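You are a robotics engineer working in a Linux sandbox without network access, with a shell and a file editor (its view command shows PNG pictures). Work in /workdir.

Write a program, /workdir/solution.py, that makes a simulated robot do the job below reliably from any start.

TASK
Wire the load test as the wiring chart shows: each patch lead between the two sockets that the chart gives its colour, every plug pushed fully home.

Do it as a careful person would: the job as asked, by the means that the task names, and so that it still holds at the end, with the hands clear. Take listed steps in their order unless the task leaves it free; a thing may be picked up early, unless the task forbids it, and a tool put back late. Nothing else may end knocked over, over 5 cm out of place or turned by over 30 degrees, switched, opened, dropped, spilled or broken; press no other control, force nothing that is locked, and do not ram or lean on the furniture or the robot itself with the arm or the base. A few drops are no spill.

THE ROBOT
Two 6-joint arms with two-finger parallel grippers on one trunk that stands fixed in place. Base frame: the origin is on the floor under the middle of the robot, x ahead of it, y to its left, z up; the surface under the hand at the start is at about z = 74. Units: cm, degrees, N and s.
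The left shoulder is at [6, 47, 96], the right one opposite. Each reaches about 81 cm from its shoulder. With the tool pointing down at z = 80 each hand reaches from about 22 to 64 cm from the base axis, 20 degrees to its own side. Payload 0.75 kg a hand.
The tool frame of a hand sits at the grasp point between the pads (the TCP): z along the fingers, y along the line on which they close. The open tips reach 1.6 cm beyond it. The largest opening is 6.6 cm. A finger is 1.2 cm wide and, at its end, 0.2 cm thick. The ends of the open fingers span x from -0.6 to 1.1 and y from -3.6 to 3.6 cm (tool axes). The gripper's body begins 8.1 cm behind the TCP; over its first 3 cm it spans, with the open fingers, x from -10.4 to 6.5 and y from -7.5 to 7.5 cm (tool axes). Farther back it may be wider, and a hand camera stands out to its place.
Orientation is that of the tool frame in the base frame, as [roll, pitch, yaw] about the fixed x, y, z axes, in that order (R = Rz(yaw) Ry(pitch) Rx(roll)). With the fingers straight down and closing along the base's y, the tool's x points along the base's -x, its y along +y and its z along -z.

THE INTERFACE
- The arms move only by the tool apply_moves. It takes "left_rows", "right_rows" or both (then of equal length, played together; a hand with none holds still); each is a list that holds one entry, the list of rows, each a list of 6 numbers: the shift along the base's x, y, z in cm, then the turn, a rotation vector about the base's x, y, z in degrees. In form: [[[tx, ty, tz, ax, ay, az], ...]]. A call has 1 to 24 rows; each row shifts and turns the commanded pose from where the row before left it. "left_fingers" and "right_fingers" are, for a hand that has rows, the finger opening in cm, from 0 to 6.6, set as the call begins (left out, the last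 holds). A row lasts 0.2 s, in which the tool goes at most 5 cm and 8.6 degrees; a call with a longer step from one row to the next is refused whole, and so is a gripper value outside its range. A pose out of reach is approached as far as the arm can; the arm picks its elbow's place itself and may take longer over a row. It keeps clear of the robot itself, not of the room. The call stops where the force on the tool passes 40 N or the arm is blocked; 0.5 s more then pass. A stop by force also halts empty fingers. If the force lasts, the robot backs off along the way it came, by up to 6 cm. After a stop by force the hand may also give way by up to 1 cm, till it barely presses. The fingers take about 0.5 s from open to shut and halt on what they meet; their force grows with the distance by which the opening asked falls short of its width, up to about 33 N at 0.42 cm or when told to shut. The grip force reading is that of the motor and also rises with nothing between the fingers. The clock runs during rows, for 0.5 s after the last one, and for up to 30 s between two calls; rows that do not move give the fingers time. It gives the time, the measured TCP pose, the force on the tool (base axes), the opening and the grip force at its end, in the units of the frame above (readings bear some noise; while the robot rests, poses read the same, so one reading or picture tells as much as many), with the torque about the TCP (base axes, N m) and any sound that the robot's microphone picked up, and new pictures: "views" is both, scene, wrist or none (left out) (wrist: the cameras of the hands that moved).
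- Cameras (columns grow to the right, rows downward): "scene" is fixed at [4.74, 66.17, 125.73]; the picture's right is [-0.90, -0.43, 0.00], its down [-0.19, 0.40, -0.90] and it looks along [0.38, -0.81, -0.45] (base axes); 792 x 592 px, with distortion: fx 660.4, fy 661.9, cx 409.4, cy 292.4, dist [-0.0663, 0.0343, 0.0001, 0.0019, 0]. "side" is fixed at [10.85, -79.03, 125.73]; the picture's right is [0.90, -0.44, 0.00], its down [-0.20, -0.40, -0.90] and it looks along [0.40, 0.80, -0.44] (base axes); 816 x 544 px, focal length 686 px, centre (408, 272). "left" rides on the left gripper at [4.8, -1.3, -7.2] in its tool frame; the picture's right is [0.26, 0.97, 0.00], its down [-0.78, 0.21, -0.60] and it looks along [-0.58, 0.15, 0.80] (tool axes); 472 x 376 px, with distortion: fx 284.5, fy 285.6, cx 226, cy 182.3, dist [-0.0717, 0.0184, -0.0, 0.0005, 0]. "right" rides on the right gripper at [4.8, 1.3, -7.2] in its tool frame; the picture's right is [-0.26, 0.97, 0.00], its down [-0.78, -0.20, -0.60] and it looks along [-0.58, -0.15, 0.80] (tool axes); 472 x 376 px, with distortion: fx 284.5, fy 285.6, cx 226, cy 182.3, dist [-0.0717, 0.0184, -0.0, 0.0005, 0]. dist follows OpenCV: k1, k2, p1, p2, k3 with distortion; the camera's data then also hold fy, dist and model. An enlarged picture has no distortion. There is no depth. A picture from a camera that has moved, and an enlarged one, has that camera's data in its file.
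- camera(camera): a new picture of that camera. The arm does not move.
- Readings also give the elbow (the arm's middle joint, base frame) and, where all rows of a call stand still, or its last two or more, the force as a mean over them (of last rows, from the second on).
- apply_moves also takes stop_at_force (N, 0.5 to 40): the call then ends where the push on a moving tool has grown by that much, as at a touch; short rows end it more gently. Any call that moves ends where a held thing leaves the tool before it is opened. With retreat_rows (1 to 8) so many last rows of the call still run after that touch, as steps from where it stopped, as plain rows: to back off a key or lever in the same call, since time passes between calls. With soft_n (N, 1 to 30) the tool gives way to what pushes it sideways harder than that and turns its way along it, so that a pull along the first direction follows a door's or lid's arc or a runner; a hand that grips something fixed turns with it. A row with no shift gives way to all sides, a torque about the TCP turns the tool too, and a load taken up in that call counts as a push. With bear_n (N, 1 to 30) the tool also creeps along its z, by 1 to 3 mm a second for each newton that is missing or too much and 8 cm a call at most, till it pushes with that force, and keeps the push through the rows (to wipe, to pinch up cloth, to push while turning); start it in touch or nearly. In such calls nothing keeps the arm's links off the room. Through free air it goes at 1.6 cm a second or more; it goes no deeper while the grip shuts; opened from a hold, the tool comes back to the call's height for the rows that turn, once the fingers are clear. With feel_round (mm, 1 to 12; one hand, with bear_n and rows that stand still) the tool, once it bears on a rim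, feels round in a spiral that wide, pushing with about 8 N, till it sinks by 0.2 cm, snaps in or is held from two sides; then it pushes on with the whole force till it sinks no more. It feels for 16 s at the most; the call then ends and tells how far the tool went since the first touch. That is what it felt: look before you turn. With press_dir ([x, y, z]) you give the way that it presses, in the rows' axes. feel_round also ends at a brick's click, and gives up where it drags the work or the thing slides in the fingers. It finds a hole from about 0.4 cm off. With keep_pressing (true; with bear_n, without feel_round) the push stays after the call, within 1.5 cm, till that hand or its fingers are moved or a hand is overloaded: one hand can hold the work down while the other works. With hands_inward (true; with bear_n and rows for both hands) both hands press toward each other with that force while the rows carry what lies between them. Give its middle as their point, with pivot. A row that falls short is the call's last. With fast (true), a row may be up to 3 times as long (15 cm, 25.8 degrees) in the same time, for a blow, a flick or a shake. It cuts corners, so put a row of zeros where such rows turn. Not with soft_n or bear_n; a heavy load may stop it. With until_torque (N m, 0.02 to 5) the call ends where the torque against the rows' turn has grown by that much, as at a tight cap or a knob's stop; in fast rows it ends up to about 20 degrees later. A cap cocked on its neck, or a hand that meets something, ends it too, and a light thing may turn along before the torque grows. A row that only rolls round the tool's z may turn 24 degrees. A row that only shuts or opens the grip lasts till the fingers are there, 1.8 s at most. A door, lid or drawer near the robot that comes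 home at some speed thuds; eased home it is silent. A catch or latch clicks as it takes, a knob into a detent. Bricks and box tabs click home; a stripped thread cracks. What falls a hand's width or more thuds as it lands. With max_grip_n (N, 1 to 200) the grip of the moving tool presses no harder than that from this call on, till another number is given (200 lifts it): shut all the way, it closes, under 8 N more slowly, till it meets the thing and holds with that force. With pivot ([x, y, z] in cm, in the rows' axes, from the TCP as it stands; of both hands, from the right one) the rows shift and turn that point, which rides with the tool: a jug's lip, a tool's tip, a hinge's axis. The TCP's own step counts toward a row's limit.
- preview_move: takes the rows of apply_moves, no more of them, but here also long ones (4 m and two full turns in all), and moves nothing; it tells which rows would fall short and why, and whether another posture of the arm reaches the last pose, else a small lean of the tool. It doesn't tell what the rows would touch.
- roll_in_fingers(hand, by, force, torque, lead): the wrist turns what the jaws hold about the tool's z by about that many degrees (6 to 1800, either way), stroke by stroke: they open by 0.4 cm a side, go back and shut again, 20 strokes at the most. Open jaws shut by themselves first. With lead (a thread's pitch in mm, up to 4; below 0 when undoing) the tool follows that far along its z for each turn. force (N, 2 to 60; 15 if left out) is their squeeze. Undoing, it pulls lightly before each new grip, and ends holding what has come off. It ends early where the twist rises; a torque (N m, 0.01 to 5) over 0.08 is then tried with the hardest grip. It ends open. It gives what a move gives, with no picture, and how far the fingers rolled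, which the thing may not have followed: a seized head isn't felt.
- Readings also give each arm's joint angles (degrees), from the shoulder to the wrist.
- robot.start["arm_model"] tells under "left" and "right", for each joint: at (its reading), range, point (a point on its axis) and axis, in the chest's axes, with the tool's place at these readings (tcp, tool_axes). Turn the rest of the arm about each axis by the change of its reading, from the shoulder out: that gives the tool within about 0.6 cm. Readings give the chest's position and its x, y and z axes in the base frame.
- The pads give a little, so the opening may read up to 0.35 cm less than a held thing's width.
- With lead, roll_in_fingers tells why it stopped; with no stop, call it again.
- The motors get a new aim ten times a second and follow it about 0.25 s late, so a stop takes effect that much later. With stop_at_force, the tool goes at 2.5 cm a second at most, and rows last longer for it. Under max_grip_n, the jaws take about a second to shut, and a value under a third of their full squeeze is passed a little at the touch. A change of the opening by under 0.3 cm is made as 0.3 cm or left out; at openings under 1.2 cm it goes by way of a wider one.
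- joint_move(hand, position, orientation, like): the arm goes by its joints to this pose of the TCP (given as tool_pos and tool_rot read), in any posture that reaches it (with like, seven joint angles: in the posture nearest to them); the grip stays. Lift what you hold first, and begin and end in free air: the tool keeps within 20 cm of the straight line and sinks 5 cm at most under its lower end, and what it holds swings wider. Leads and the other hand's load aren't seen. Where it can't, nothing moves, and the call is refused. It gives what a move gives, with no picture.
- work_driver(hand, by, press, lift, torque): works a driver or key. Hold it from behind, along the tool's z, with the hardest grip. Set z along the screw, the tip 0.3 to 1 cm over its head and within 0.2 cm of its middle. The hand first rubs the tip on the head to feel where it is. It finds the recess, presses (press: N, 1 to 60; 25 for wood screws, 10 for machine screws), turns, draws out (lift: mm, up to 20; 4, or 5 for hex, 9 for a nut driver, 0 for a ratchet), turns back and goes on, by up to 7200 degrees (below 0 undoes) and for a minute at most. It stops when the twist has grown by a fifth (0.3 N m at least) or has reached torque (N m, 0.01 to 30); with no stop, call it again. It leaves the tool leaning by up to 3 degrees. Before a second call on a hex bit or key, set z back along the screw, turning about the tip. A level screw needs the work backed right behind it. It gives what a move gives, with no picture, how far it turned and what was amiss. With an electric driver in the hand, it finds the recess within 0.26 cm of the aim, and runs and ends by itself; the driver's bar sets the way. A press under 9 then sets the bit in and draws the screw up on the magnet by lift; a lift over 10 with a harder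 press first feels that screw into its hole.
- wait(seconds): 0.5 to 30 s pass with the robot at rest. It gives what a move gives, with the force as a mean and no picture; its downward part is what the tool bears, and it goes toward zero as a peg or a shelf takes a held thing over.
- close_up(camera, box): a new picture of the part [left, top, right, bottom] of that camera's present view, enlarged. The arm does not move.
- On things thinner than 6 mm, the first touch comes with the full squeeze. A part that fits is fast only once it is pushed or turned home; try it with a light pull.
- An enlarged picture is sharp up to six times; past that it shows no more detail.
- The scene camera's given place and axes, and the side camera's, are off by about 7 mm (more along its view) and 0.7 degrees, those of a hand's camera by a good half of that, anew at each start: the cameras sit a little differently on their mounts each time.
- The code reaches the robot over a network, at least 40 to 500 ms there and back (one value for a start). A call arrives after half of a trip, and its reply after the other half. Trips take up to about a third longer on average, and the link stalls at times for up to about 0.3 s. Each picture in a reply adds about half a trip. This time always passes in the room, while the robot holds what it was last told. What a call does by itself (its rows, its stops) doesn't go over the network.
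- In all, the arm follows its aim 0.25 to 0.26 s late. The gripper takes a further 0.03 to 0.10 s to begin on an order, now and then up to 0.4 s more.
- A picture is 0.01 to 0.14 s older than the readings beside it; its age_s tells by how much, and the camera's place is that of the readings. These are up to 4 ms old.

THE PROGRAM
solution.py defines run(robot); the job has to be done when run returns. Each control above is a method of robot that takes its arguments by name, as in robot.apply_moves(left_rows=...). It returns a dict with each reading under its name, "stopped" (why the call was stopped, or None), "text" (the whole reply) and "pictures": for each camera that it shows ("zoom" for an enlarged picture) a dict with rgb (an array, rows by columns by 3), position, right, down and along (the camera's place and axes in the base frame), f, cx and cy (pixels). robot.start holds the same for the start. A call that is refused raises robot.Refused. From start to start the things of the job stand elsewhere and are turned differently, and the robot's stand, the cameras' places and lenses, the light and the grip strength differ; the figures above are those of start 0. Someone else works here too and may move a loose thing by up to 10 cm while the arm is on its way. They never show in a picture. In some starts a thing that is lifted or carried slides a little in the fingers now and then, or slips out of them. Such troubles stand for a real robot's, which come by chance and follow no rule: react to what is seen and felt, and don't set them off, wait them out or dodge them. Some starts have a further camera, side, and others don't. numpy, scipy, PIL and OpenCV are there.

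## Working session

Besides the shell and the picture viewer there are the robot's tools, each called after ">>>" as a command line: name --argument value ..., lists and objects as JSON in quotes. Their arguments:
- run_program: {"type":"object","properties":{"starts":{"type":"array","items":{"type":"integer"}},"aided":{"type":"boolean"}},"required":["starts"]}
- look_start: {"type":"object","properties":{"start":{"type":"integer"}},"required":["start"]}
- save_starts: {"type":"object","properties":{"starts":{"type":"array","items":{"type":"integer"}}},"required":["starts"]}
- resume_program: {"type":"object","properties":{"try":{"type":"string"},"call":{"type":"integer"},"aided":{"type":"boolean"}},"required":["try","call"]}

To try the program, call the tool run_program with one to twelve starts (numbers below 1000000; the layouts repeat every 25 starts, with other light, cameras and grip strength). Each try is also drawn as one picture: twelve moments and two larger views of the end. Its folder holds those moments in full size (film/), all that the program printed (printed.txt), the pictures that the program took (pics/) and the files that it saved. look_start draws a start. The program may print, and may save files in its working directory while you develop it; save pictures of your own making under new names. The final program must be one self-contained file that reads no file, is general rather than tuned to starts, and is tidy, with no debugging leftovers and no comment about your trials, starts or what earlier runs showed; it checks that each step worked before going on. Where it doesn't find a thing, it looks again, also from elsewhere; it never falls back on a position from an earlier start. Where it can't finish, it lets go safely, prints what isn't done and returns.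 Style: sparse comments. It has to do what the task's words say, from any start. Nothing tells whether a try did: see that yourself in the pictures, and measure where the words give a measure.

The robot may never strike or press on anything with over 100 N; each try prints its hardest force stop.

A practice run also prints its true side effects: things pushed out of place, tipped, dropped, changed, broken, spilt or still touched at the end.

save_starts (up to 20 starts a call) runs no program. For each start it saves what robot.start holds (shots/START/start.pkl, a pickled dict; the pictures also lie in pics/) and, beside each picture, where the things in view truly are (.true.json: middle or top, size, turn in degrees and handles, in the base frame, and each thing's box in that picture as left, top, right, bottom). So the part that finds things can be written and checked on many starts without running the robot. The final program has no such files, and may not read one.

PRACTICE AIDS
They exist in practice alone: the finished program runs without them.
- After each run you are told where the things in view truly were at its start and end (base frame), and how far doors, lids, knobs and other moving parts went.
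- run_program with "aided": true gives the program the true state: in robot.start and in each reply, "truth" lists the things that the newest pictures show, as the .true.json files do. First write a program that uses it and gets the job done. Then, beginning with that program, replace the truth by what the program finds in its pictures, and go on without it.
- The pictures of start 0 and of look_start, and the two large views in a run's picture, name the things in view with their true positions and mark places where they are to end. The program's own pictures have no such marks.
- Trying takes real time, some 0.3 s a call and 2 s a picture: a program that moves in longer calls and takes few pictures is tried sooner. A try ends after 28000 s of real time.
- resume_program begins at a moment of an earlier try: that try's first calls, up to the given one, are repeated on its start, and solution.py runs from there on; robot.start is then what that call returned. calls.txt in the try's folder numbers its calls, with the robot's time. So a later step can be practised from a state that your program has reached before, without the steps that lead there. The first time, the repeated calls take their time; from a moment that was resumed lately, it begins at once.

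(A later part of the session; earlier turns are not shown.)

```bash
cd /workdir; ls dev; wc -l dev/p*.py solution.py; cmp solution.py /tmp/solution_039.py && echo same; cat dev/p5_job.py
```

```text
__pycache__
ba.py
build.py
final.py
fitk.py
full.py
geo.py
kin.py
lib.py
mont.py
nv.py
p1_base.py
p2_plugs.py
p3_held.py
p4_hand.py
p5_job.py
plot.py
rec.py
sm.py
sum.sh
truth.py
vis.py
wrap_full.py
wrap_resume.py
   401 dev/p1_base.py
    90 dev/p2_plugs.py
   145 dev/p3_held.py
   121 dev/p4_hand.py
   586 dev/p5_job.py
    11 dev/plot.py
  1318 solution.py
  2672 total
same
SURE, LIKELY = 0.62, 0.52
SEATED_DEPTH = 1.68
SHEEN = 0.1  # a glossy black plug looks this much deeper in than it is


def cell(place):
    return tuple(np.round(place / 3))


def strain(arm, poses, panel):
    """What it costs to pass through these poses: near full stretch, a joint's end, a straight wrist or the instruments."""
    stretch, room, bend, sideways = np.transpose([arm.posture(*pose) for pose in poses])
    corners = np.vstack([pos + rot.apply(list(product((-10.4, 7), (-7.5, 7.5), [-8.1]))) for pos, rot in poses[:1]])
    if stretch.max() > 0.975 or room.min() < 2 or ((corners[:, 0] > panel - 1) & (corners[:, 2] < TABLE + 11)).any():
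        return np.inf
    return (30 * max(stretch.max() - 0.91, 0) + 0.3 * max(8 - room.min(), 0)
            + 0.3 * max(14 - np.hypot(np.maximum(bend, 0), sideways).min(), 0))


class Job:
    def __init__(self, robot):
        self.robot = robot
        self.arms = [Arm(robot, 'left'), Arm(robot, 'right')]
        self.sockets = self.wiring = self.panel = self.hole = None
        self.seated, self.loose, self.heard = set(), set(), set()
        self.lying = {colour: [] for colour in COLOURS}
        self.last_seen = {}
        self.failures, self.draws, self.stalls, self.pulls = (Counter() for _ in range(4))

    def note(self, tag, **data):
        pass

    def ends(self, colour):
        return [k for k, c in enumerate(self.wiring) if c == colour]

    def plugged(self, colour):
        return [k for k in self.ends(colour) if k in self.seated]

    def free_sockets(self, colour):
        return [k for k in self.ends(colour) if k not in self.seated | self.loose]

    def park(self, arm):
        if not arm.parked:
            arm.move(([25, 42 * arm.side, 104], attitude()), fingers=OPEN, rest=0)
            arm.parked = True

    def use(self, arm):
        self.park(self.arms[arm is self.arms[0]])
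        arm.parked = False
        return arm

    def look(self, arm, place, pitch, inward=0):
        self.use(arm).move((np.array(place, float), attitude(-inward * arm.side, pitch)), fingers=OPEN, rest=2, look=True)
        return arm.view()

    def survey(self):
        """Calibrate both hands' cameras on the row of sockets, and find the sockets with them."""
        views, tops = [arm.view() for arm in self.arms], []
        for arm in self.arms:
            s = arm.side
            views += [self.look(arm, place, 25) for place in ([29, 22 * s, 100], [38, 6 * s, 88], [29, 5 * s, 103])]
            tops += [self.look(arm, [29, y * s, 102], 0, 8) for y in (7, 24)]
            own = [v for v in views + tops if v.arm is arm]
            calibrate_fingers(arm, own)
            arm.wood = wood_colour(own[-2:])
        rings = [find_rings(view, PANEL) for view in views]
        for arm, y, pitch in product(self.arms[::-1], (2, 12), (12, 30)):
            if SOCKETS not in map(len, rings):
                views.append(self.look(arm, [23, y * arm.side, 106], pitch))
                rings.append(find_rings(views[-1], PANEL))
        if SOCKETS not in map(len, rings):
            raise Failed('the sockets are not all seen')
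        whole = list(map(len, rings)).index(SOCKETS)
        self.sockets = views[whole].hit(rings[whole], 0, PANEL)
        for least, doubt in ((5, 4), (2, 1)):
            sightings = [(v, p, match_row(v, p, self.sockets, doubt)) for v, p in zip(views, rings) if len(p) >= least]
            self.sockets = fit_rig(self.arms, [s for s in sightings if s[2] is not None], self.sockets)
            for view in views + tops:
                view.place()
        self.panel = self.sockets[:, 0].mean()
        self.read_wiring()
        for view in tops:
            self.search(view)

    def read_wiring(self):
        middle = self.sockets.mean(0)
        near, far = self.arms[::-1 if middle[1] < 2 else 1]
        for arm, x, inward in ((near, 25, 10), (near, 22, 16), (near, 22, 4), (far, 24, 10), (far, 22, 20)):
            y = arm.side * max(arm.side * middle[1], -2)
            self.look(arm, [x, y, 94], 32, inward)
            view = arm.zoom(middle + [[17, 22, 18], [17, -22, 18], [13, 0, 6]], 8)
            self.wiring = read_chart(view, middle)
            self.note('chart', view=view, wiring=self.wiring)
            if self.wiring:
                return
        raise Failed('the chart cannot be read')

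    def search(self, view, least=SURE):
        """Bring the list of lying plugs up to date with a picture taken with open fingers."""
        view.clear = view.arm.clear
        maps = colour_maps(view)
        right, left = self.sockets[[-1, 0], 1]
        low, high = (20, right - 14), (self.panel - 0.5, left + 14)
        for colour in COLOURS:
            count = len(self.free_sockets(colour))
            found = find_plugs(view, maps[colour] * view.clear, low, high) if count else []
            found = [p for p in found if p[0] > (least if right - 7 < p[2] < left + 7 else 0.82)]
            unseen = [p for p in self.lying[colour] if not in_sight(view, *p[1:])
                      and all(np.linalg.norm(p[1:3] - other[1:3]) > 2 for other in found)]
            self.lying[colour] = (found + unseen)[:count]
            if found:
                self.last_seen[colour] = np.mean([p[2] for p in found[:count]])
        self.note('search', view=view, lying=self.lying)

    def missing(self, colour):
        return len(self.lying[colour]) < len(self.free_sockets(colour))

    def look_down(self, x, y):
        y = np.clip(y, self.sockets[-1, 1] - 5, self.sockets[0, 1] + 5)
        arm = min(self.arms, key=lambda arm: 12 * arm.parked - arm.side * y)
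        reach = max(arm.side * y, 0.6 * (x - 29))
        return self.look(arm, [x, arm.side * reach, 102], 0, 8 + 2 * (reach - arm.side * y))

    def overlook(self, colour):
        """Look down on the table where this lead was, and farther afield while a plug of it is missing."""
        y = self.last_seen.get(colour, self.sockets[self.ends(colour), 1].mean())
        for shift, x, least in ((0, 27, SURE), (-14, 25, SURE), (14, 25, SURE),
                                (0, 35, LIKELY), (-26, 27, LIKELY), (26, 27, LIKELY)):
            self.search(self.look_down(x, y + shift), least)
            if not self.missing(colour):
                return

    def loop(self, colour):
        """Points on the table along the loop that this lead makes once it is plugged in."""
        a, b = self.sockets[self.ends(colour), 1]
        u = np.sin(np.linspace(-np.pi / 2, np.pi / 2, 25))
        bulge = np.sqrt(235 - (a - b) ** 2 / 4) * np.sqrt(1 - np.abs(u) ** 2.5)
        return np.c_[self.panel - 2 - bulge, (a + b + (a - b) * u) / 2]

    def covering(self, first, second):
        """How much the finished loop of one lead would hinder the plugs of another."""
        loop, cost = self.loop(first), 0
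        low, high = loop[:, 1].min(), loop[:, 1].max()
        beyond = max(max(low - y, y - high, 0) for y in self.sockets[self.ends(second), 1])
        for plug in self.lying[second]:
            cost += (1.5 + 2 * ramp(plug[1], 39, 44)) * ramp(np.linalg.norm(loop - plug[1:3], axis=1).min(), 3.5, 1)
            cost += ramp(min(plug[2] - low, high - plug[2]), -2, 1) * ramp(plug[1], 32, 38) * (0.3 + 0.15 * beyond)
        return cost

    def next_lead(self):
        """A lead that is begun is finished first; else the order is taken in which finished loops hinder least."""
        left = [c for c in COLOURS if self.free_sockets(c)]
        costs = {(a, b): self.covering(a, b) for a, b in permutations(left, 2)}

        def cost(order):
            return (sum(costs[a, b] for k, a in enumerate(order) for b in order[k + 1:])
                    + 12 * len(self.free_sockets(order[0])) + 8 * max(self.failures[order[0]] - 2, 0))

        return min(permutations(left), key=cost)[0]

    def insertion(self, arm, socket, pitch):
        """Cost and roll of the easiest pose at the socket."""
        home = self.sockets[socket] + [-2, 0, 1.4]
        return min((strain(arm, [(home, attitude(0, pitch, roll))], self.panel) + 0.003 * roll ** 2, roll)
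                   for roll in -arm.side * np.arange(0, 31, 5))

    def grasps(self, arm, plug, pitch, goal, roll_there, turns):
        """Cost and grip of each way to take the plug up and carry it to the goal."""
        for roll, turn in product(-arm.side * np.array([0, 5, 10]), turns):
            place, rot = grasp_pose(arm, plug, (pitch, roll, turn))
            yaw = (plug[3] + turn + 180) % 360 - 180
            poses = [(place, rot)] + [
                (place + t * (goal - place) + 5 * Z, attitude((1 - t) * yaw, pitch, roll + t * (roll_there - roll)))
                for t in (0, 0.3, 0.6)]
            if abs(yaw) < 105:
                yield (strain(arm, poses, self.panel) + 0.01 * roll ** 2 + 0.06 * (25 - pitch) + 0.1 * min(abs(turn), 40),
                       (pitch, roll, turn))

    def awkward(self, colour, plug, socket):
        """What speaks against beginning the lead with this plug and socket."""
        cost = 0.1 * abs(plug[2] - self.sockets[socket, 1])
        for partner in self.lying[colour]:
            if partner is not plug and len(self.free_sockets(colour)) == 2:
                way = 1 if socket == self.ends(colour)[0] else -1
                cost += 6 * (way * (plug[2] - partner[2]) < 0)
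                cost += 0.8 * max(way * (partner[2] - self.sockets[socket, 1]) + 3.5, 0)
        return cost + 4 * self.failures[colour, cell(plug[1:3])]

    def choose(self, colour):
        """The best (plug, arm, grip, socket, roll there); the roll is None if the plug has to be laid elsewhere first."""
        options = []
        for plug, socket, arm in product(self.lying[colour], self.free_sockets(colour), self.arms):
            awkward = self.awkward(colour, plug, socket) + 0.3 * arm.parked
            for pitch in (25, 20, 15):
                there, roll = self.insertion(arm, socket, pitch)
                if np.isfinite(there):
                    options += [(awkward + there + cost, plug, arm, grip, socket, roll) for cost, grip in self.grasps(
                        arm, plug, pitch, self.sockets[socket] - [6, 0, 2], roll, (0, -12, 12, -24, 24))]
            spot = np.array([36, arm.side * max(arm.side * self.sockets[socket, 1], 0), TABLE + 2])
            for pitch, turns in ((25, (0, -24, 24)), (10, (0, -24, 24)), (0, (0, 180))):
                options += [(awkward + 9 + cost, plug, arm, grip, socket, None)
                            for cost, grip in self.grasps(arm, plug, pitch, spot, 0, turns)]
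        cost, *best = min(options, key=lambda option: option[0], default=[np.inf])
        if not np.isfinite(cost):
            raise Hindered(f'no {colour} plug is within reach')
        return best

    def examine(self, arm, colour, plug):
        """A close look from above, just before the plug is taken; returns the picture and the plug's place."""
        y = max(arm.side * plug[2], min(plug[1] - 47, 1))
        view = self.look(arm, [plug[1] - 5, arm.side * y, TABLE + 14], 15, 8 + 3 * (y - arm.side * plug[2]))
        view.clear = arm.clear
        found = find_plugs(view, colour_maps(view)[colour] * view.clear, plug[1:3] - 4, plug[1:3] + 4)
        found = [p for p in found if p[0] > LIKELY and np.linalg.norm(p[1:3] - plug[1:3]) < 1.5
                 and heading(p[3]) @ heading(plug[3]) > 0.94]
        self.note('examine', view=view, colour=colour, plug=plug, found=found)
        if not found:
            self.lying[colour] = [p for p in self.lying[colour] if p is not plug]
            self.search(view)
            moved = plug[0] > SURE and self.failures[colour, cell(plug[1:3])] < 2
            raise (Moved if moved else Hindered)(f'the {colour} plug is not seen where it was')
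        return view, found[0]

    def pick(self, arm, colour, plug, grip):
        seen_at = plug[1:3]
        view, plug = self.examine(arm, colour, plug)
        cost, along, left, right = way_down(view, colour, plug, grip, self.panel)
        if pin_covered(view, colour, plug):
            if len(self.lying[colour]) == 2 and self.failures[colour, cell(seen_at)] < 4:
                self.failures[colour, cell(seen_at)] += 4
                raise Failed(f'the {colour} plug lies under its own cable')
            cost += 2
        plugged = [c for c in COLOURS if c != colour and len(self.free_sockets(c)) < 2]
        self.note('way', cost=cost, along=along, left=left, right=right, spanned=spanned(view, plug, plugged))
        cost += 1.5 * (plug[1] > 39 and spanned(view, plug, plugged))
        cost += 2 * (plug[1] > self.panel - 5.1 and any(abs(self.sockets[k, 1] - plug[2]) < 3 for k in self.seated))
        if cost > 1.6 + 0.6 * self.draws[colour]:
            raise Hindered(f'other leads lie too near the {colour} plug')
        opening, height = left + right, touch_height(*grip[:2], left + right)
        sideways = heading(plug[3] + grip[2] + 90)

        def above(along, lift):
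            place, rot = grasp_pose(arm, plug, grip, opening)
            return place + along * heading(plug[3]) + (left - right) / 2 * sideways + lift * Z, rot

        place, rot = above(along, 7)
        arm.move((place + [min(self.panel - 6 - place[0], 0), 0, 2], rot), above(along, 4), above(along, 1.8),
                 step=2.5, rest=2, fingers=opening, look=True)
        for _ in range(3):
            plug = plug + offset_seen(arm.view(), colour, plug) * (abs(along) < 2.2)
            miss = (above(along, 0)[0] - arm.pos) @ sideways
            self.note('hover', view=arm.view(), colour=colour, plug=plug, miss=miss)
            if abs(miss) < min(left, right) - 0.8:
                break
            arm.move(above(along, 3.5), above(along, 1.8), step=1.5, rest=2, look=True)
        gap = lower(arm, height)
        if gap > 0.55:
            raise Hindered(f'something is in the way of the {colour} plug')
        for _ in range(3):
            slide = (above(0, 0)[0] - arm.pos) @ heading(plug[3])
            if abs(slide) < 0.45:
                break
            arm.move((arm.pos + (slide - 0.2 * np.sign(slide)) * heading(plug[3]), arm.rot), step=0.7, rest=2, look=True)
            plug = plug + offset_seen(arm.view(), colour, plug)
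            self.note('slid', view=arm.view(), colour=colour, plug=plug, slide=slide)
        for _ in range(2):
            press = 0.3 + np.clip(arm.pos[2] - arm.table - height, 0, 0.6)
            arm.move((arm.pos - press * Z, arm.rot), step=0.3, fingers=opening)
            arm.grip(0)
            self.note('grip', arm=arm, colour=colour, gap=gap, press=press)
            if 0.99 < arm.width < 1.25:
< truncated lines 306-328 >
...is=np.degrees(axis[1:]), seen=seen, size=size, share=share, ahead=ahead)
        leeway = min(self.failures[self.wiring[socket]], 4)
        if seen < 0.6 - 0.04 * leeway or not -0.35 - 0.1 * leeway < ahead < 1.7:
            raise Failed('the plug sits badly in the fingers')
        if hole[0] - centre[0] < PIN_TIP + 1.6 and hooked(view, centre, axis, self.wiring[socket]):
            raise Failed('a cable hangs on the pin')
        if share > 0.3:
            self.hole = view.pos + (hole - view.pos) / size ** 0.4
        return centre + PIN_TIP * axis, axis

    def line_up(self, arm, socket, pitch, offset):
        """Bring the pin square in front of the hole; returns what is left between them."""
        for _ in range(7):
            tip, axis = self.aim(arm, socket, pitch)
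            if self.hole is None:
                arm.move((arm.pos + [-0.3, -0.7 * arm.side, 0], arm.rot), rest=2)
                continue
            miss = self.hole + offset - tip
            if 0.6 < miss[0] < 1.6 and np.hypot(*miss[1:]) < 0.25 * miss[0] and axis[0] > np.cos(np.radians(2.5)):
                return miss
            turn = Rot.from_rotvec(np.cross(axis, X) * (axis[0] < np.cos(np.radians(1.2))))
            goal, rot = self.hole + offset - [0.9, 0, 0.07] + turn.apply(arm.pos - tip), turn * arm.rot
            arm.move((goal - 2 * X, rot), (goal, rot), step=1.0, rest=2)
            if np.linalg.norm(goal - arm.pos) > 2:
                raise Failed('the lead is caught')
        raise Failed('the pin cannot be lined up')

    def enter(self, arm, socket, pitch):
        """Put the pin into the hole under a light push; returns the hand's x where the pin is at the panel."""
        self.hole = None
        # The push drifts inward and down, so the pin starts a little outward and high.
        for outward, up in ((0.06, 0.11), (0.14, 0.18), (0.04, 0.22), (0.16, 0.06), (0, 0)):
            miss = self.line_up(arm, socket, pitch, np.array([0, outward * arm.side, up]))
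            touch, arm.snapped = arm.pos + miss, False
            for place in np.linspace(arm.pos, touch - 0.35 * X, 3)[1:]:
                arm.move((place, arm.rot), step=0.25, rest=2)
            self.note('fed', arm=arm, left=touch - arm.pos, miss=miss)
            arm.bear(6 * X, advance=touch[0] - arm.pos[0] + 0.45)
            if 0.15 < arm.pos[0] - touch[0] < 0.7:
                arm.bear(10 * X)
            if 0.35 < arm.pos[0] - touch[0] < 0.6:
                arm.bear(12 * X - 3 * Z, 12 * X + 3 * Z, 12 * X)
            depth = arm.pos[0] - touch[0]
            if depth > 0.6:
                return touch[0]
            self.note('missed', depth=depth)
            if depth < 0.3:
                arm.panel_error += 0.6 * max(depth - 0.04, -0.4)
            arm.bear(0 * X)
            arm.move((arm.pos - X, arm.rot), (arm.pos - 2 * X, arm.rot), step=1.1, rest=2)
        raise Failed('the pin does not find the hole')

    def push_home(self, arm, reached, most=24):
        """Push harder, at last with a wiggle against jamming, till the plug snaps in; returns the last push."""
        push, limit = 0, reached + 1.7
        for load, side in ((10, 0), (14, 0), (18, 0), (20, 5 * Z), (20, 4 * Y), (24, 8 * Z), (24, 6 * Y)):
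            if arm.snapped or load > most or arm.reply['stopped'] or np.linalg.norm(arm.force) > 33 or arm.pos[0] > limit:
                break
            advance = max(arm.pos[0] - reached, 0)
            push, reached = load, reached + advance
            arm.bear(*(push * X + way * side for way in ((-1, 1, 0) if np.any(side) else [0])), advance=advance)
        if arm.snapped and not arm.reply['stopped']:
            arm.bear(min(push, 18) * X, advance=np.clip(arm.pos[0] - reached, 0, 0.6))
        self.note('pushed', load=push, heard=arm.snapped)
        arm.bear(0 * X)
        return push

    def insert(self, arm, lifted, socket, pitch, roll):
        rot = attitude(0, pitch, roll)
        before = self.sockets[socket] - (PIN_TIP + GRIP_BEHIND + 2.7) * X
        before += attitude(0, 0, roll).apply([0, -0.4 * arm.side, -1.4])
        arm.move(lifted, (before + [-1, 0, 4], rot), (before - X, rot), (before, rot), step=2.5, rest=2)
        panel = self.enter(arm, socket, pitch)
        if self.push_home(arm, panel + 0.5) <= 20 and arm.snapped:
            arm.panel_error += 0.8 * np.clip(arm.pos[0] - panel - SEATED_DEPTH, -0.3, 0.4)
        self.heard.discard(socket)
        self.record_push(arm, socket)

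    def forget(self, socket):
        self.seated.discard(socket)
        self.loose.discard(socket)

    def record_push(self, arm, socket):
        self.forget(socket)
        (self.seated if arm.snapped else self.loose).add(socket)
        if arm.snapped:
            self.heard.add(socket)

    def inspect(self, sockets):
        """Look at neighbouring sockets and note which hold a plug, and which of these have snapped in and look home."""
        places = self.sockets[sockets]
        arm = self.arms[int(places[:, 1].mean() < 0)]
        self.look(arm, places.mean(0) + [-11, 0, 9], 20, 8)
        view = arm.zoom(np.vstack([places + Z, places - 4.5 * X]), 25)
        for socket in sockets:
            hole, gap, clear = find_seated(view, self.sockets[socket] + arm.panel_error * X)
            if self.wiring[socket] == 'black':
                gap += SHEEN
            self.note('inspect', view=view, socket=socket, gap=gap, clear=clear)
            self.forget(socket)
            if clear > 0.45:
                home = socket in self.heard and gap < min((0.06 + 0.15 * self.pulls[socket]) * self.failures[socket], 0.35)
                (self.seated if home else self.loose).add(socket)
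        return arm, hole - (PIN_ROOT + gap) * X

    def take_hold(self, socket):
        """Take a fresh, deep hold of the plug in this socket; returns the arm and its pitch."""
        arm, middle = self.inspect([socket])
        if socket not in self.loose | self.seated:
            raise Failed('a plug has left its socket')
        _, roll, pitch = min(self.insertion(arm, socket, pitch) + (pitch,) for pitch in (25, 20, 15))
        rot = attitude(0, pitch, roll)
        place, up = middle + attitude(0, 0, roll).apply([0.7, 0, -0.9]), -rot.apply(Z)
        arm.move((place + 5 * up + 2 * Z, rot), (place + 3 * up, rot), (place, rot), step=1.5, rest=2, fingers=2.4)
        arm.grip(0)
        return arm, pitch

    def unplug(self, socket, arm, pitch):
        self.failures[socket] = 0
        self.pulls[socket] += 1
        if arm.holds():
            self.withdraw(arm, pitch)
        self.release(arm)
        self.inspect([socket])

    def finish(self, socket):
        """Push home a plug that hangs in its socket; pull it out if it will not go."""
        arm, pitch = self.take_hold(socket)
        arm.snapped = False
        self.failures[socket] += 1
        if arm.holds():
            self.push_home(arm, arm.pos[0], 20 if socket in self.heard and self.failures[socket] < 2 else 24)
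        if arm.holds() and not arm.snapped and socket in self.loose and self.failures[socket] >= 3:
            return self.unplug(socket, arm, pitch)
        self.record_push(arm, socket)
        self.release(arm)
        if not arm.snapped:
            self.inspect([socket])

    def free_spot(self, arm, y, rot):
        """A place on the table near y, within the arm's reach, that is clear of loops and plugs."""
        loops = [self.loop(c) for c in COLOURS if not self.free_sockets(c)]
        taken = np.vstack([np.zeros((1, 2))] + loops + [p[1:3] for plugs in self.lying.values() for p in plugs])
        spots = np.array(list(product((33, 36, 39, 42), arm.side * max(arm.side * y, 0) + np.arange(-5, 6))))
        room = np.linalg.norm(spots[:, None] - taken, axis=2).min(1)
        effort = [min(strain(arm, [(np.r_[spot, TABLE + 2], rot)], self.panel), 9) for spot in spots]
        return spots[(np.minimum(room, 4) - 0.15 * np.abs(spots - [38, y]).sum(1) - effort).argmax()]

    def put_down(self, arm, path, y, pitch, yaw=0):
        rot, height = attitude(yaw, pitch), touch_height(pitch, 0, 1.2)
        spot = self.free_spot(arm, y, rot)
        arm.move(*path, (np.r_[spot, TABLE + 9], rot), (np.r_[spot, arm.table + height + 1.5], rot), step=2.5)
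        arm.send([[0, 0, -0.15, 0, 0, 0]] * 9, stop_at_force=6)

    def withdraw(self, arm, pitch):
        back = arm.pos - 3.5 * X
        self.put_down(arm, [(back, arm.rot), (back + 3 * Z, arm.rot)], back[1], pitch)

    def release(self, arm):
        arm.grip(2.4)
        up = -arm.rot.apply(Z)
        arm.move((arm.pos + 4 * up, arm.rot), (arm.pos + 4 * up + [-3, 0, 7], arm.rot), step=2.5, rest=0)

    def let_go(self):
        """Lay down what a hand still holds, and lift that hand clear."""
        for arm in self.arms:
            if 0.6 < arm.width < 1.6 and arm.pos[2] > arm.table + 3:
                self.withdraw(arm, np.degrees(np.arccos(-arm.rot.apply(Z)[2])))
            if arm.pos[2] < arm.table + 11:
                self.release(arm)

    def draw_out(self, colour):
        """Straddle a lead's cable where it lies free and draw it along the table, so that its plugs come into the open."""
        self.draws[colour] += 1
        right, left = self.sockets[[-1, 0], 1]
        low, high = (25, right - 4), (self.panel - 8, left + 4)
        y, ways = self.last_seen.get(colour, self.sockets[self.ends(colour), 1].mean()), []
        plugged = self.plugged(colour)
        for shift in (0, -12, 12, -26, 26):
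            view = self.look_down(26, y + shift)
            view.clear = view.arm.clear
            for merit, place, yaw, goal in ways_to_draw(view, colour, low, high, self.sockets[plugged]):
                for arm in self.arms:
                    poses = [(p + 1.6 * Z, attitude(yaw)) for p in (place, goal)]
                    effort = 0.2 * strain(arm, poses, self.panel) + 0.1 * arm.parked
                    ways.append((merit - effort - 0.4 * self.failures[colour, cell(place[:2])], arm, place, yaw, goal))
            merit, *way = max(ways, key=lambda way: way[0], default=[-np.inf])
            self.note('draw', view=view, merit=merit, way=way)
            if merit > 1.9 - 0.02 * abs(shift):
                break
        if merit < 0.5:
            raise Failed(f'the {colour} lead cannot be drawn out')
        arm, place, yaw, goal = way
        rot, height = attitude(yaw), touch_height(0, 0)
        self.failures[colour, cell(place[:2])] += 1
        descent = [(place + lift * Z, rot) for lift in (12, height + 4, height + 1.6)]
        self.use(arm).move(*descent, step=2.5, rest=2, fingers=2)
        if lower(arm, height) > 0.55:
            raise Failed(f'something is in the way of the {colour} lead')
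        # A plugged lead runs loosely through the fingers, which end crosswise so that its free end stays on the table.
        turn = np.copysign(90, yaw if abs(yaw) > 25 else place[1] - (left + right) / 2) - yaw if plugged else 0
        arm.grip(1 if plugged else 0)
        options = {'bear_n': 2} if plugged else {}
        for part in (0.25, 0.5, 0.75, 1):
            level = arm.pos[2] if plugged else arm.table + height + 0.8
            arm.move((np.r_[(place + part * (goal - place))[:2], level], attitude(yaw + part * turn)), step=1, **options)
            if np.hypot(*arm.force[:2]) > 14:
                arm.move((arm.pos - 1.5 * unit(goal - place), arm.rot), step=1)
                break
        self.lying[colour], self.last_seen[colour] = [], (y + goal[1]) / 2
        self.release(arm)
        if plugged:
            self.inspect(plugged)

    def plug_in(self, colour):
        if self.missing(colour) and self.draws[colour] < 3:
            raise Hindered(f'a {colour} plug is not to be seen')
        plug, arm, grip, socket, roll = self.choose(colour)
        self.note('wire', colour=colour, plug=plug, socket=socket, arm=arm, grip=[int(g) for g in grip], roll=roll if roll is None else int(roll))
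        self.failures[colour, cell(plug[1:3])] += 1
        partner = [p[2] for p in self.lying[colour] if p is not plug]
        lifted = self.pick(arm, colour, plug, grip)
        self.lying[colour] = []
        if roll is None:
            yaw = np.clip((plug[3] + 360) % 360 - 180 - 100 * np.sign(plug[3]), -100, 100) if grip[2] == 180 else 0
            self.put_down(arm, [lifted], self.sockets[socket, 1], grip[0], yaw)
            self.last_seen[colour] = arm.pos[1]
        else:
            self.last_seen[colour] = np.mean([self.sockets[socket, 1]] + 3 * partner)
            self.insert(arm, lifted, socket, grip[0], roll)
        self.release(arm)

    def disentangle(self, colour, hindered):
        """Draw a troublesome lead into the open; if that does not help, unplug it and begin afresh."""
        plugged = self.plugged(colour)
        self.stalls[colour] = self.stalls[colour] + 1 if plugged else 0
        if self.stalls[colour] >= 5:
            self.stalls[colour], self.lying[colour] = 0, []
            self.unplug(plugged[0], *self.take_hold(plugged[0]))
        elif hindered or self.failures[colour] >= 3 + 2 * self.draws[colour]:
            self.draw_out(colour)

    def step(self):
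        """Do the next thing: push a loose plug home, look for a plug, or plug one in."""
        if self.loose:
            return self.finish(min(self.loose, key=self.failures.__getitem__))
        colour = self.next_lead()
        if self.missing(colour):
            self.overlook(colour)
            if not self.missing(colour):
                return
        try:
            self.plug_in(colour)
        except Failed as trouble:
            self.note('trouble', text=str(trouble))
            print('Trying again:', trouble)
            self.failures[colour] += 0.3 if isinstance(trouble, Moved) else 1
            self.let_go()
            self.disentangle(colour, isinstance(trouble, Hindered))

    def wire(self):
        for _ in range(110):
            self.note('state', job=self)
            try:
                self.step()
                if len(self.seated) == SOCKETS:
                    for first in range(0, SOCKETS, 2):
                        self.inspect([first, first + 1])
            except Exception as trouble:
                self.note('trouble', text=repr(trouble), error=trouble)
                print('Trying again:', trouble)
                self.let_go()
            if len(self.seated) == SOCKETS:
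                return


def run(robot):
    job = Job(robot)
    try:
        job.survey()
        job.wire()
    except Exception as trouble:
        print('Stopped:', trouble)
    job.let_go()
    for arm in job.arms:
        job.park(arm)
    undone = sorted(set(range(SOCKETS)) - job.seated)
    if not job.wiring:
        print('Not done: no lead is plugged in.')
    elif undone:
        print('Not done:', ', '.join(f'{job.wiring[k]} plug in socket {k + 1} from the left' for k in undone))
    else:
        print('All leads are wired as the chart shows.')
```

```bash
cd /workdir; cat dev/p4_hand.py; sed -n 290,320p dev/p5_job.py; cat /tmp/ch1.py | head -20
```

```text
GRIP_BEHIND = 0.45


def touch_height(pitch, roll, opening=2.6):
    """Height of the TCP when the fingertips meet the table."""
    pitch, roll = np.radians([pitch, roll])
    return (1.6 * np.cos(pitch) + 0.85 * np.sin(pitch)) * np.cos(roll) + opening / 2 * abs(np.sin(roll))


def grasp_pose(arm, plug, grip, opening=2.6):
    """Pose of the hand with its tips on the table beside the plug; grip is (pitch, roll, turn from the plug's heading)."""
    pitch, roll, turn = grip
    yaw, height = (plug[3] + turn + 180) % 360 - 180, touch_height(pitch, roll, opening)
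    behind = GRIP_BEHIND * heading(plug[3]) - (25 - pitch) / 50 * heading(yaw)
    aside = (height - BARREL_R) * np.tan(np.radians(roll)) * heading(yaw - 90)
    return np.r_[plug[1:3], arm.table + height] - behind + aside, attitude(yaw, pitch, roll)


def spanned(view, plug, colours):
    """Whether a cable of one of these colours runs over the plug's barrel or right beside it."""
    maps = colour_maps(view)
    steps = np.array(list(product(np.linspace(-1.6, 1.2, 15), np.linspace(-0.9, 0.9, 10))))
    points = np.r_[plug[1:3], view.arm.table + 1] + steps @ heading(np.array([plug[3], plug[3] + 90]))
    return any(view.sample(maps[c] * view.clear, points[None]).mean() > 0.07 for c in colours)


def pin_covered(view, colour, plug):
    """Whether the lead's own cable runs across the pin of this lying plug."""
    steps = np.array(list(product((-0.85, 0.85), np.linspace(0.6, 3.2, 27))))
    points = np.r_[plug[1:3], view.arm.table + 0.8] + steps @ heading(np.array([plug[3] + 90, plug[3]]))
    flanks = view.sample(colour_maps(view)[colour] * view.clear, points.reshape(2, -1, 3))
    return np.sort(flanks)[:, -2:].mean(1).min() > 0.75


def long_streaks(view, likeness):
    """The parts of a colour map that are too long to be the shaded side of a plug."""
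    solid = cv2.morphologyEx((likeness * view.clear > 0.5).astype(np.uint8), cv2.MORPH_OPEN, np.ones((3, 3), np.uint8))
    _, labels, boxes, _ = cv2.connectedComponentsWithStats(solid)
    return np.float32(solid * (np.hypot(*boxes[:, 2:4].T) > 5 * view.f[0] / (view.pos[2] - TABLE))[labels])


def way_down(view, colour, plug, grip, panel):
    """Where along the plug the fingertips can best come down among the other leads: (cost, along, left gap, right gap)."""
    maps = colour_maps(view)
    ends = np.r_[plug[1:3], view.arm.table + BARREL_R] + np.outer([-1.5, 1.3], heading(plug[3]))
    thickness = int(1.6 * view.f[0] / np.linalg.norm(ends[0] - view.pos))
    cv2.line(maps[colour], *view.project(ends).astype(int).tolist(), 0, thickness)
    clutter = np.max(list(maps.values()), 0) * view.clear
    foreign = np.max([m for c, m in maps.items() if c != colour], 0) * view.clear
    cables = np.max([long_streaks(view, m) for c, m in maps.items() if c != colour], 0)
    forward, left = heading(plug[3] + grip[2]), heading(plug[3] + grip[2] + 90)
    sole = np.linspace(-0.4, 1.5, 9)[:, None, None] * forward
    options = []
    for along in np.arange(-4, 3.1, 0.5):
        centre = np.r_[plug[1:3], view.arm.table + 0.5] + (along - GRIP_BEHIND) * heading(plug[3])
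        if along > 0 and centre[0] > panel - 3:
            continue
        cost, gaps = 0.25 * abs(along) + 1.5 * (abs(along) >= 2), []
        for side in (left, -left):
            def cost_of(gap):
                under = view.sample(clutter, centre + sole + np.array([gap - 0.15, gap + 0.1, gap + 0.4])[:, None] * side)
                within = centre + sole + np.linspace(0, gap, 9)[:, None] * side
                caught = 3 * view.sample(foreign, within).mean() + 2.5 * view.sample(cables, within).max(1).mean()
                return 3 * np.sort(under.ravel())[-3:].mean() + caught + 0.8 * (1.3 - gap)

            gaps.append(min((1.3, 1.1, 0.95), key=cost_of))
            cost += cost_of(gaps[-1])
        options.append((cost, along, *gaps))
    return min(options)


def lower(arm, height):
    """Down until the fingertips touch; says whether they got to the table."""
    for push in (4, 6, 9):
        before = arm.pos[2]
        arm.send([[0, 0, -0.15, 0, 0, 0]] * 24, stop_at_force=push)
        above = arm.pos[2] - arm.table - height
        if above < (0.25 if arm.touched else -0.3) or (push > 4 and above < 0.7 and before - arm.pos[2] < 0.12):
            break
    if above < (0.3 if arm.touched else 0.7):
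        arm.table, arm.touched = arm.table + above * (0.5 if arm.touched else 1), True
        return 0.0
    return above


def offset_seen(view, colour, plug):
    """How far the plug between the open fingers is from where it was thought to be."""
    likeness = colour_maps(view)[colour]
    best, score = climb(lambda t, s: lying_score(view, likeness, t, 0.12 + 0.15 * s), plug[1:], [0.3, 0.3, 4])
    return np.r_[0, best - plug[1:]] * (score > 0.6)


def ways_to_draw(view, colour, low, high, anchors):
    """Where the fingertips can straddle a lead's cable and draw it aside: (merit, place, yaw, goal)."""
    maps = {c: m * view.clear for c, m in colour_maps(view).items()}
    clutter = np.max(list(maps.values()) + [1 - view.clear], 0)
    foreign = np.max([m for c, m in maps.items() if c != colour], 0)
    if colour == 'black':
        maps[colour] *= 1 - cv2.dilate(foreign, np.ones((5, 5), np.uint8))
    grid = plane_grid(np.r_[low, view.arm.table + 0.2], X, Y, *np.subtract(high, low), 5)
    cable = grid[tuple(peaks(cv2.GaussianBlur(view.sample(maps[colour], grid), (0, 0), 0.8), 0.35, 3)[:400].T)]
    yaws, ways, found = np.arange(-90, 90, 10), np.arange(0, 360, 15), []

    def around(image, place, yaw, alongs, asides):
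        steps = np.array(list(product(alongs, asides)))
        return view.sample(image, place + steps[:, :1] * heading(yaw)[:, None] + steps[:, 1:] * heading(yaw + 90)[:, None])

    for place, length in product(cable, (4, 6, 8, 11)):
        line = around(maps[colour], place, yaws, np.linspace(-1, 1, 7), [0]).mean(1)
        beside = around(clutter, place, yaws, np.linspace(-0.9, 0.9, 7), [-1.3, -1, -0.7, 0.7, 1, 1.3])
        merits = 2 * ramp(line, 0.2, 0.7) - 1 - np.sort(beside)[:, -4:].mean(1)
        merits += 0.3 * np.abs(heading(yaws)[:, 1]) * (line > 0.6)
        goals = place + length * heading(ways)
        crossed = np.sort(around(foreign, place, ways, np.arange(1, length + 1, 0.2), [-1, 0, 1]))[:, -6:].mean(1)
        gains = 0.06 * np.linalg.norm(goals[:, None] - cable, axis=2).min(1) + 0.05 * (high[0] - goals[:, 0])
        gains -= 1.5 * crossed + 9 * ((goals[:, :2] < low) | (goals[:, :2] > high)).any(1)
        for anchor in anchors:
            gains -= 9 * (np.linalg.norm(goals - anchor, axis=1) > 24)
        if merits.max() > 0.2:
            found.append((merits.max() + gains.max(), place, yaws[merits.argmax()], goals[gains.argmax()]))
    return found
        centre, axis, seen = find_held(view, pitch)
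        guess, reach = (self.sockets[socket], 1.3) if self.hole is None else (self.hole, 0.5)
        hole, size, share = find_hole(view, np.r_[self.sockets[socket, 0] + arm.panel_error, guess[1:]], reach)
        ahead = frame.inv().apply(centre - view.tcp)[0]
        self.note('aim', view=view, socket=socket, pitch=pitch, miss=hole - centre - PIN_TIP * axis, axis=np.degrees(axis[1:]), seen=seen, size=size, share=share, ahead=ahead)
        leeway = min(self.failures[self.wiring[socket]], 4)
        if seen < 0.6 - 0.04 * leeway or not -0.35 - 0.1 * leeway < ahead < 1.7:
            raise Failed('the plug sits badly in the fingers')
        if hole[0] - centre[0] < PIN_TIP + 1.6 and hooked(view, centre, axis, self.wiring[socket]):
            raise Failed('a cable hangs on the pin')
        if share > 0.3:
            self.hole = view.pos + (hole - view.pos) / size ** 0.4
        return centre + PIN_TIP * axis, axis

    def line_up(self, arm, socket, pitch, offset):
        """Bring the pin square in front of the hole; returns what is left between them."""
        for _ in range(7):
            tip, axis = self.aim(arm, socket, pitch)
            if self.hole is None:
                arm.move((arm.pos + [-0.3, -0.7 * arm.side, 0], arm.rot), rest=2)
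                continue
            miss = self.hole + offset - tip
            if 0.6 < miss[0] < 1.6 and np.hypot(*miss[1:]) < 0.25 * miss[0] and axis[0] > np.cos(np.radians(2.5)):
                return miss
            turn = Rot.from_rotvec(np.cross(axis, X) * (axis[0] < np.cos(np.radians(1.2))))
            goal, rot = self.hole + offset - [0.9, 0, 0.07] + turn.apply(arm.pos - tip), turn * arm.rot
            arm.move((goal - 2 * X, rot), (goal, rot), step=1.0, rest=2)
            if np.linalg.norm(goal - arm.pos) > 2:
                raise Failed('the lead is caught')
        raise Failed('the pin cannot be lined up')

def sub(f,a,b):
    s=open(f).read()
    assert s.count(a)==1,(f,a,s.count(a))
    open(f,'w').write(s.replace(a,b))
p1,p2,p3,p4,p5=['dev/'+n for n in ('p1_base.py','p2_plugs.py','p3_held.py','p4_hand.py','p5_job.py')]
sub(p3,'''def hooked(view, centre, axis, colour):
    """Whether the cable of another lead lies across the held plug's pin."""
    steps = np.array(list(product(np.linspace(PIN_ROOT, PIN_TIP + 0.8, 14), np.linspace(-0.45, 0.45, 5))))
    points = centre + steps @ [axis, Y]
    return any(view.sample(likeness * view.clear, points[None]).mean() > 0.15
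               for other, likeness in colour_maps(view).items() if other not in (colour, 'black'))
''','''def hooked(view, centre, axis, colour):
    """Whether a cable lies across the held plug's pin."""
    maps = colour_maps(view)
    rim = (BARREL_R + 0.08) * heading(np.arange(0, 360, 15))[:, ::-1]
    barrel = view.project(np.vstack([centre + rim, centre + (SHOULDER + 0.1) * axis + rim]))
    cv2.fillConvexPoly(maps[colour], cv2.convexHull(barrel.astype(np.int32)), 0)
    steps = np.array(list(product(np.linspace(PIN_ROOT, PIN_TIP + 0.8, 14), np.linspace(-0.45, 0.45, 5))))
    points = centre + steps @ [axis, Y]
    return any(view.sample(maps[c] * view.clear, points[None]).mean() > 0.15 for c in COLOURS if c != 'black')
```

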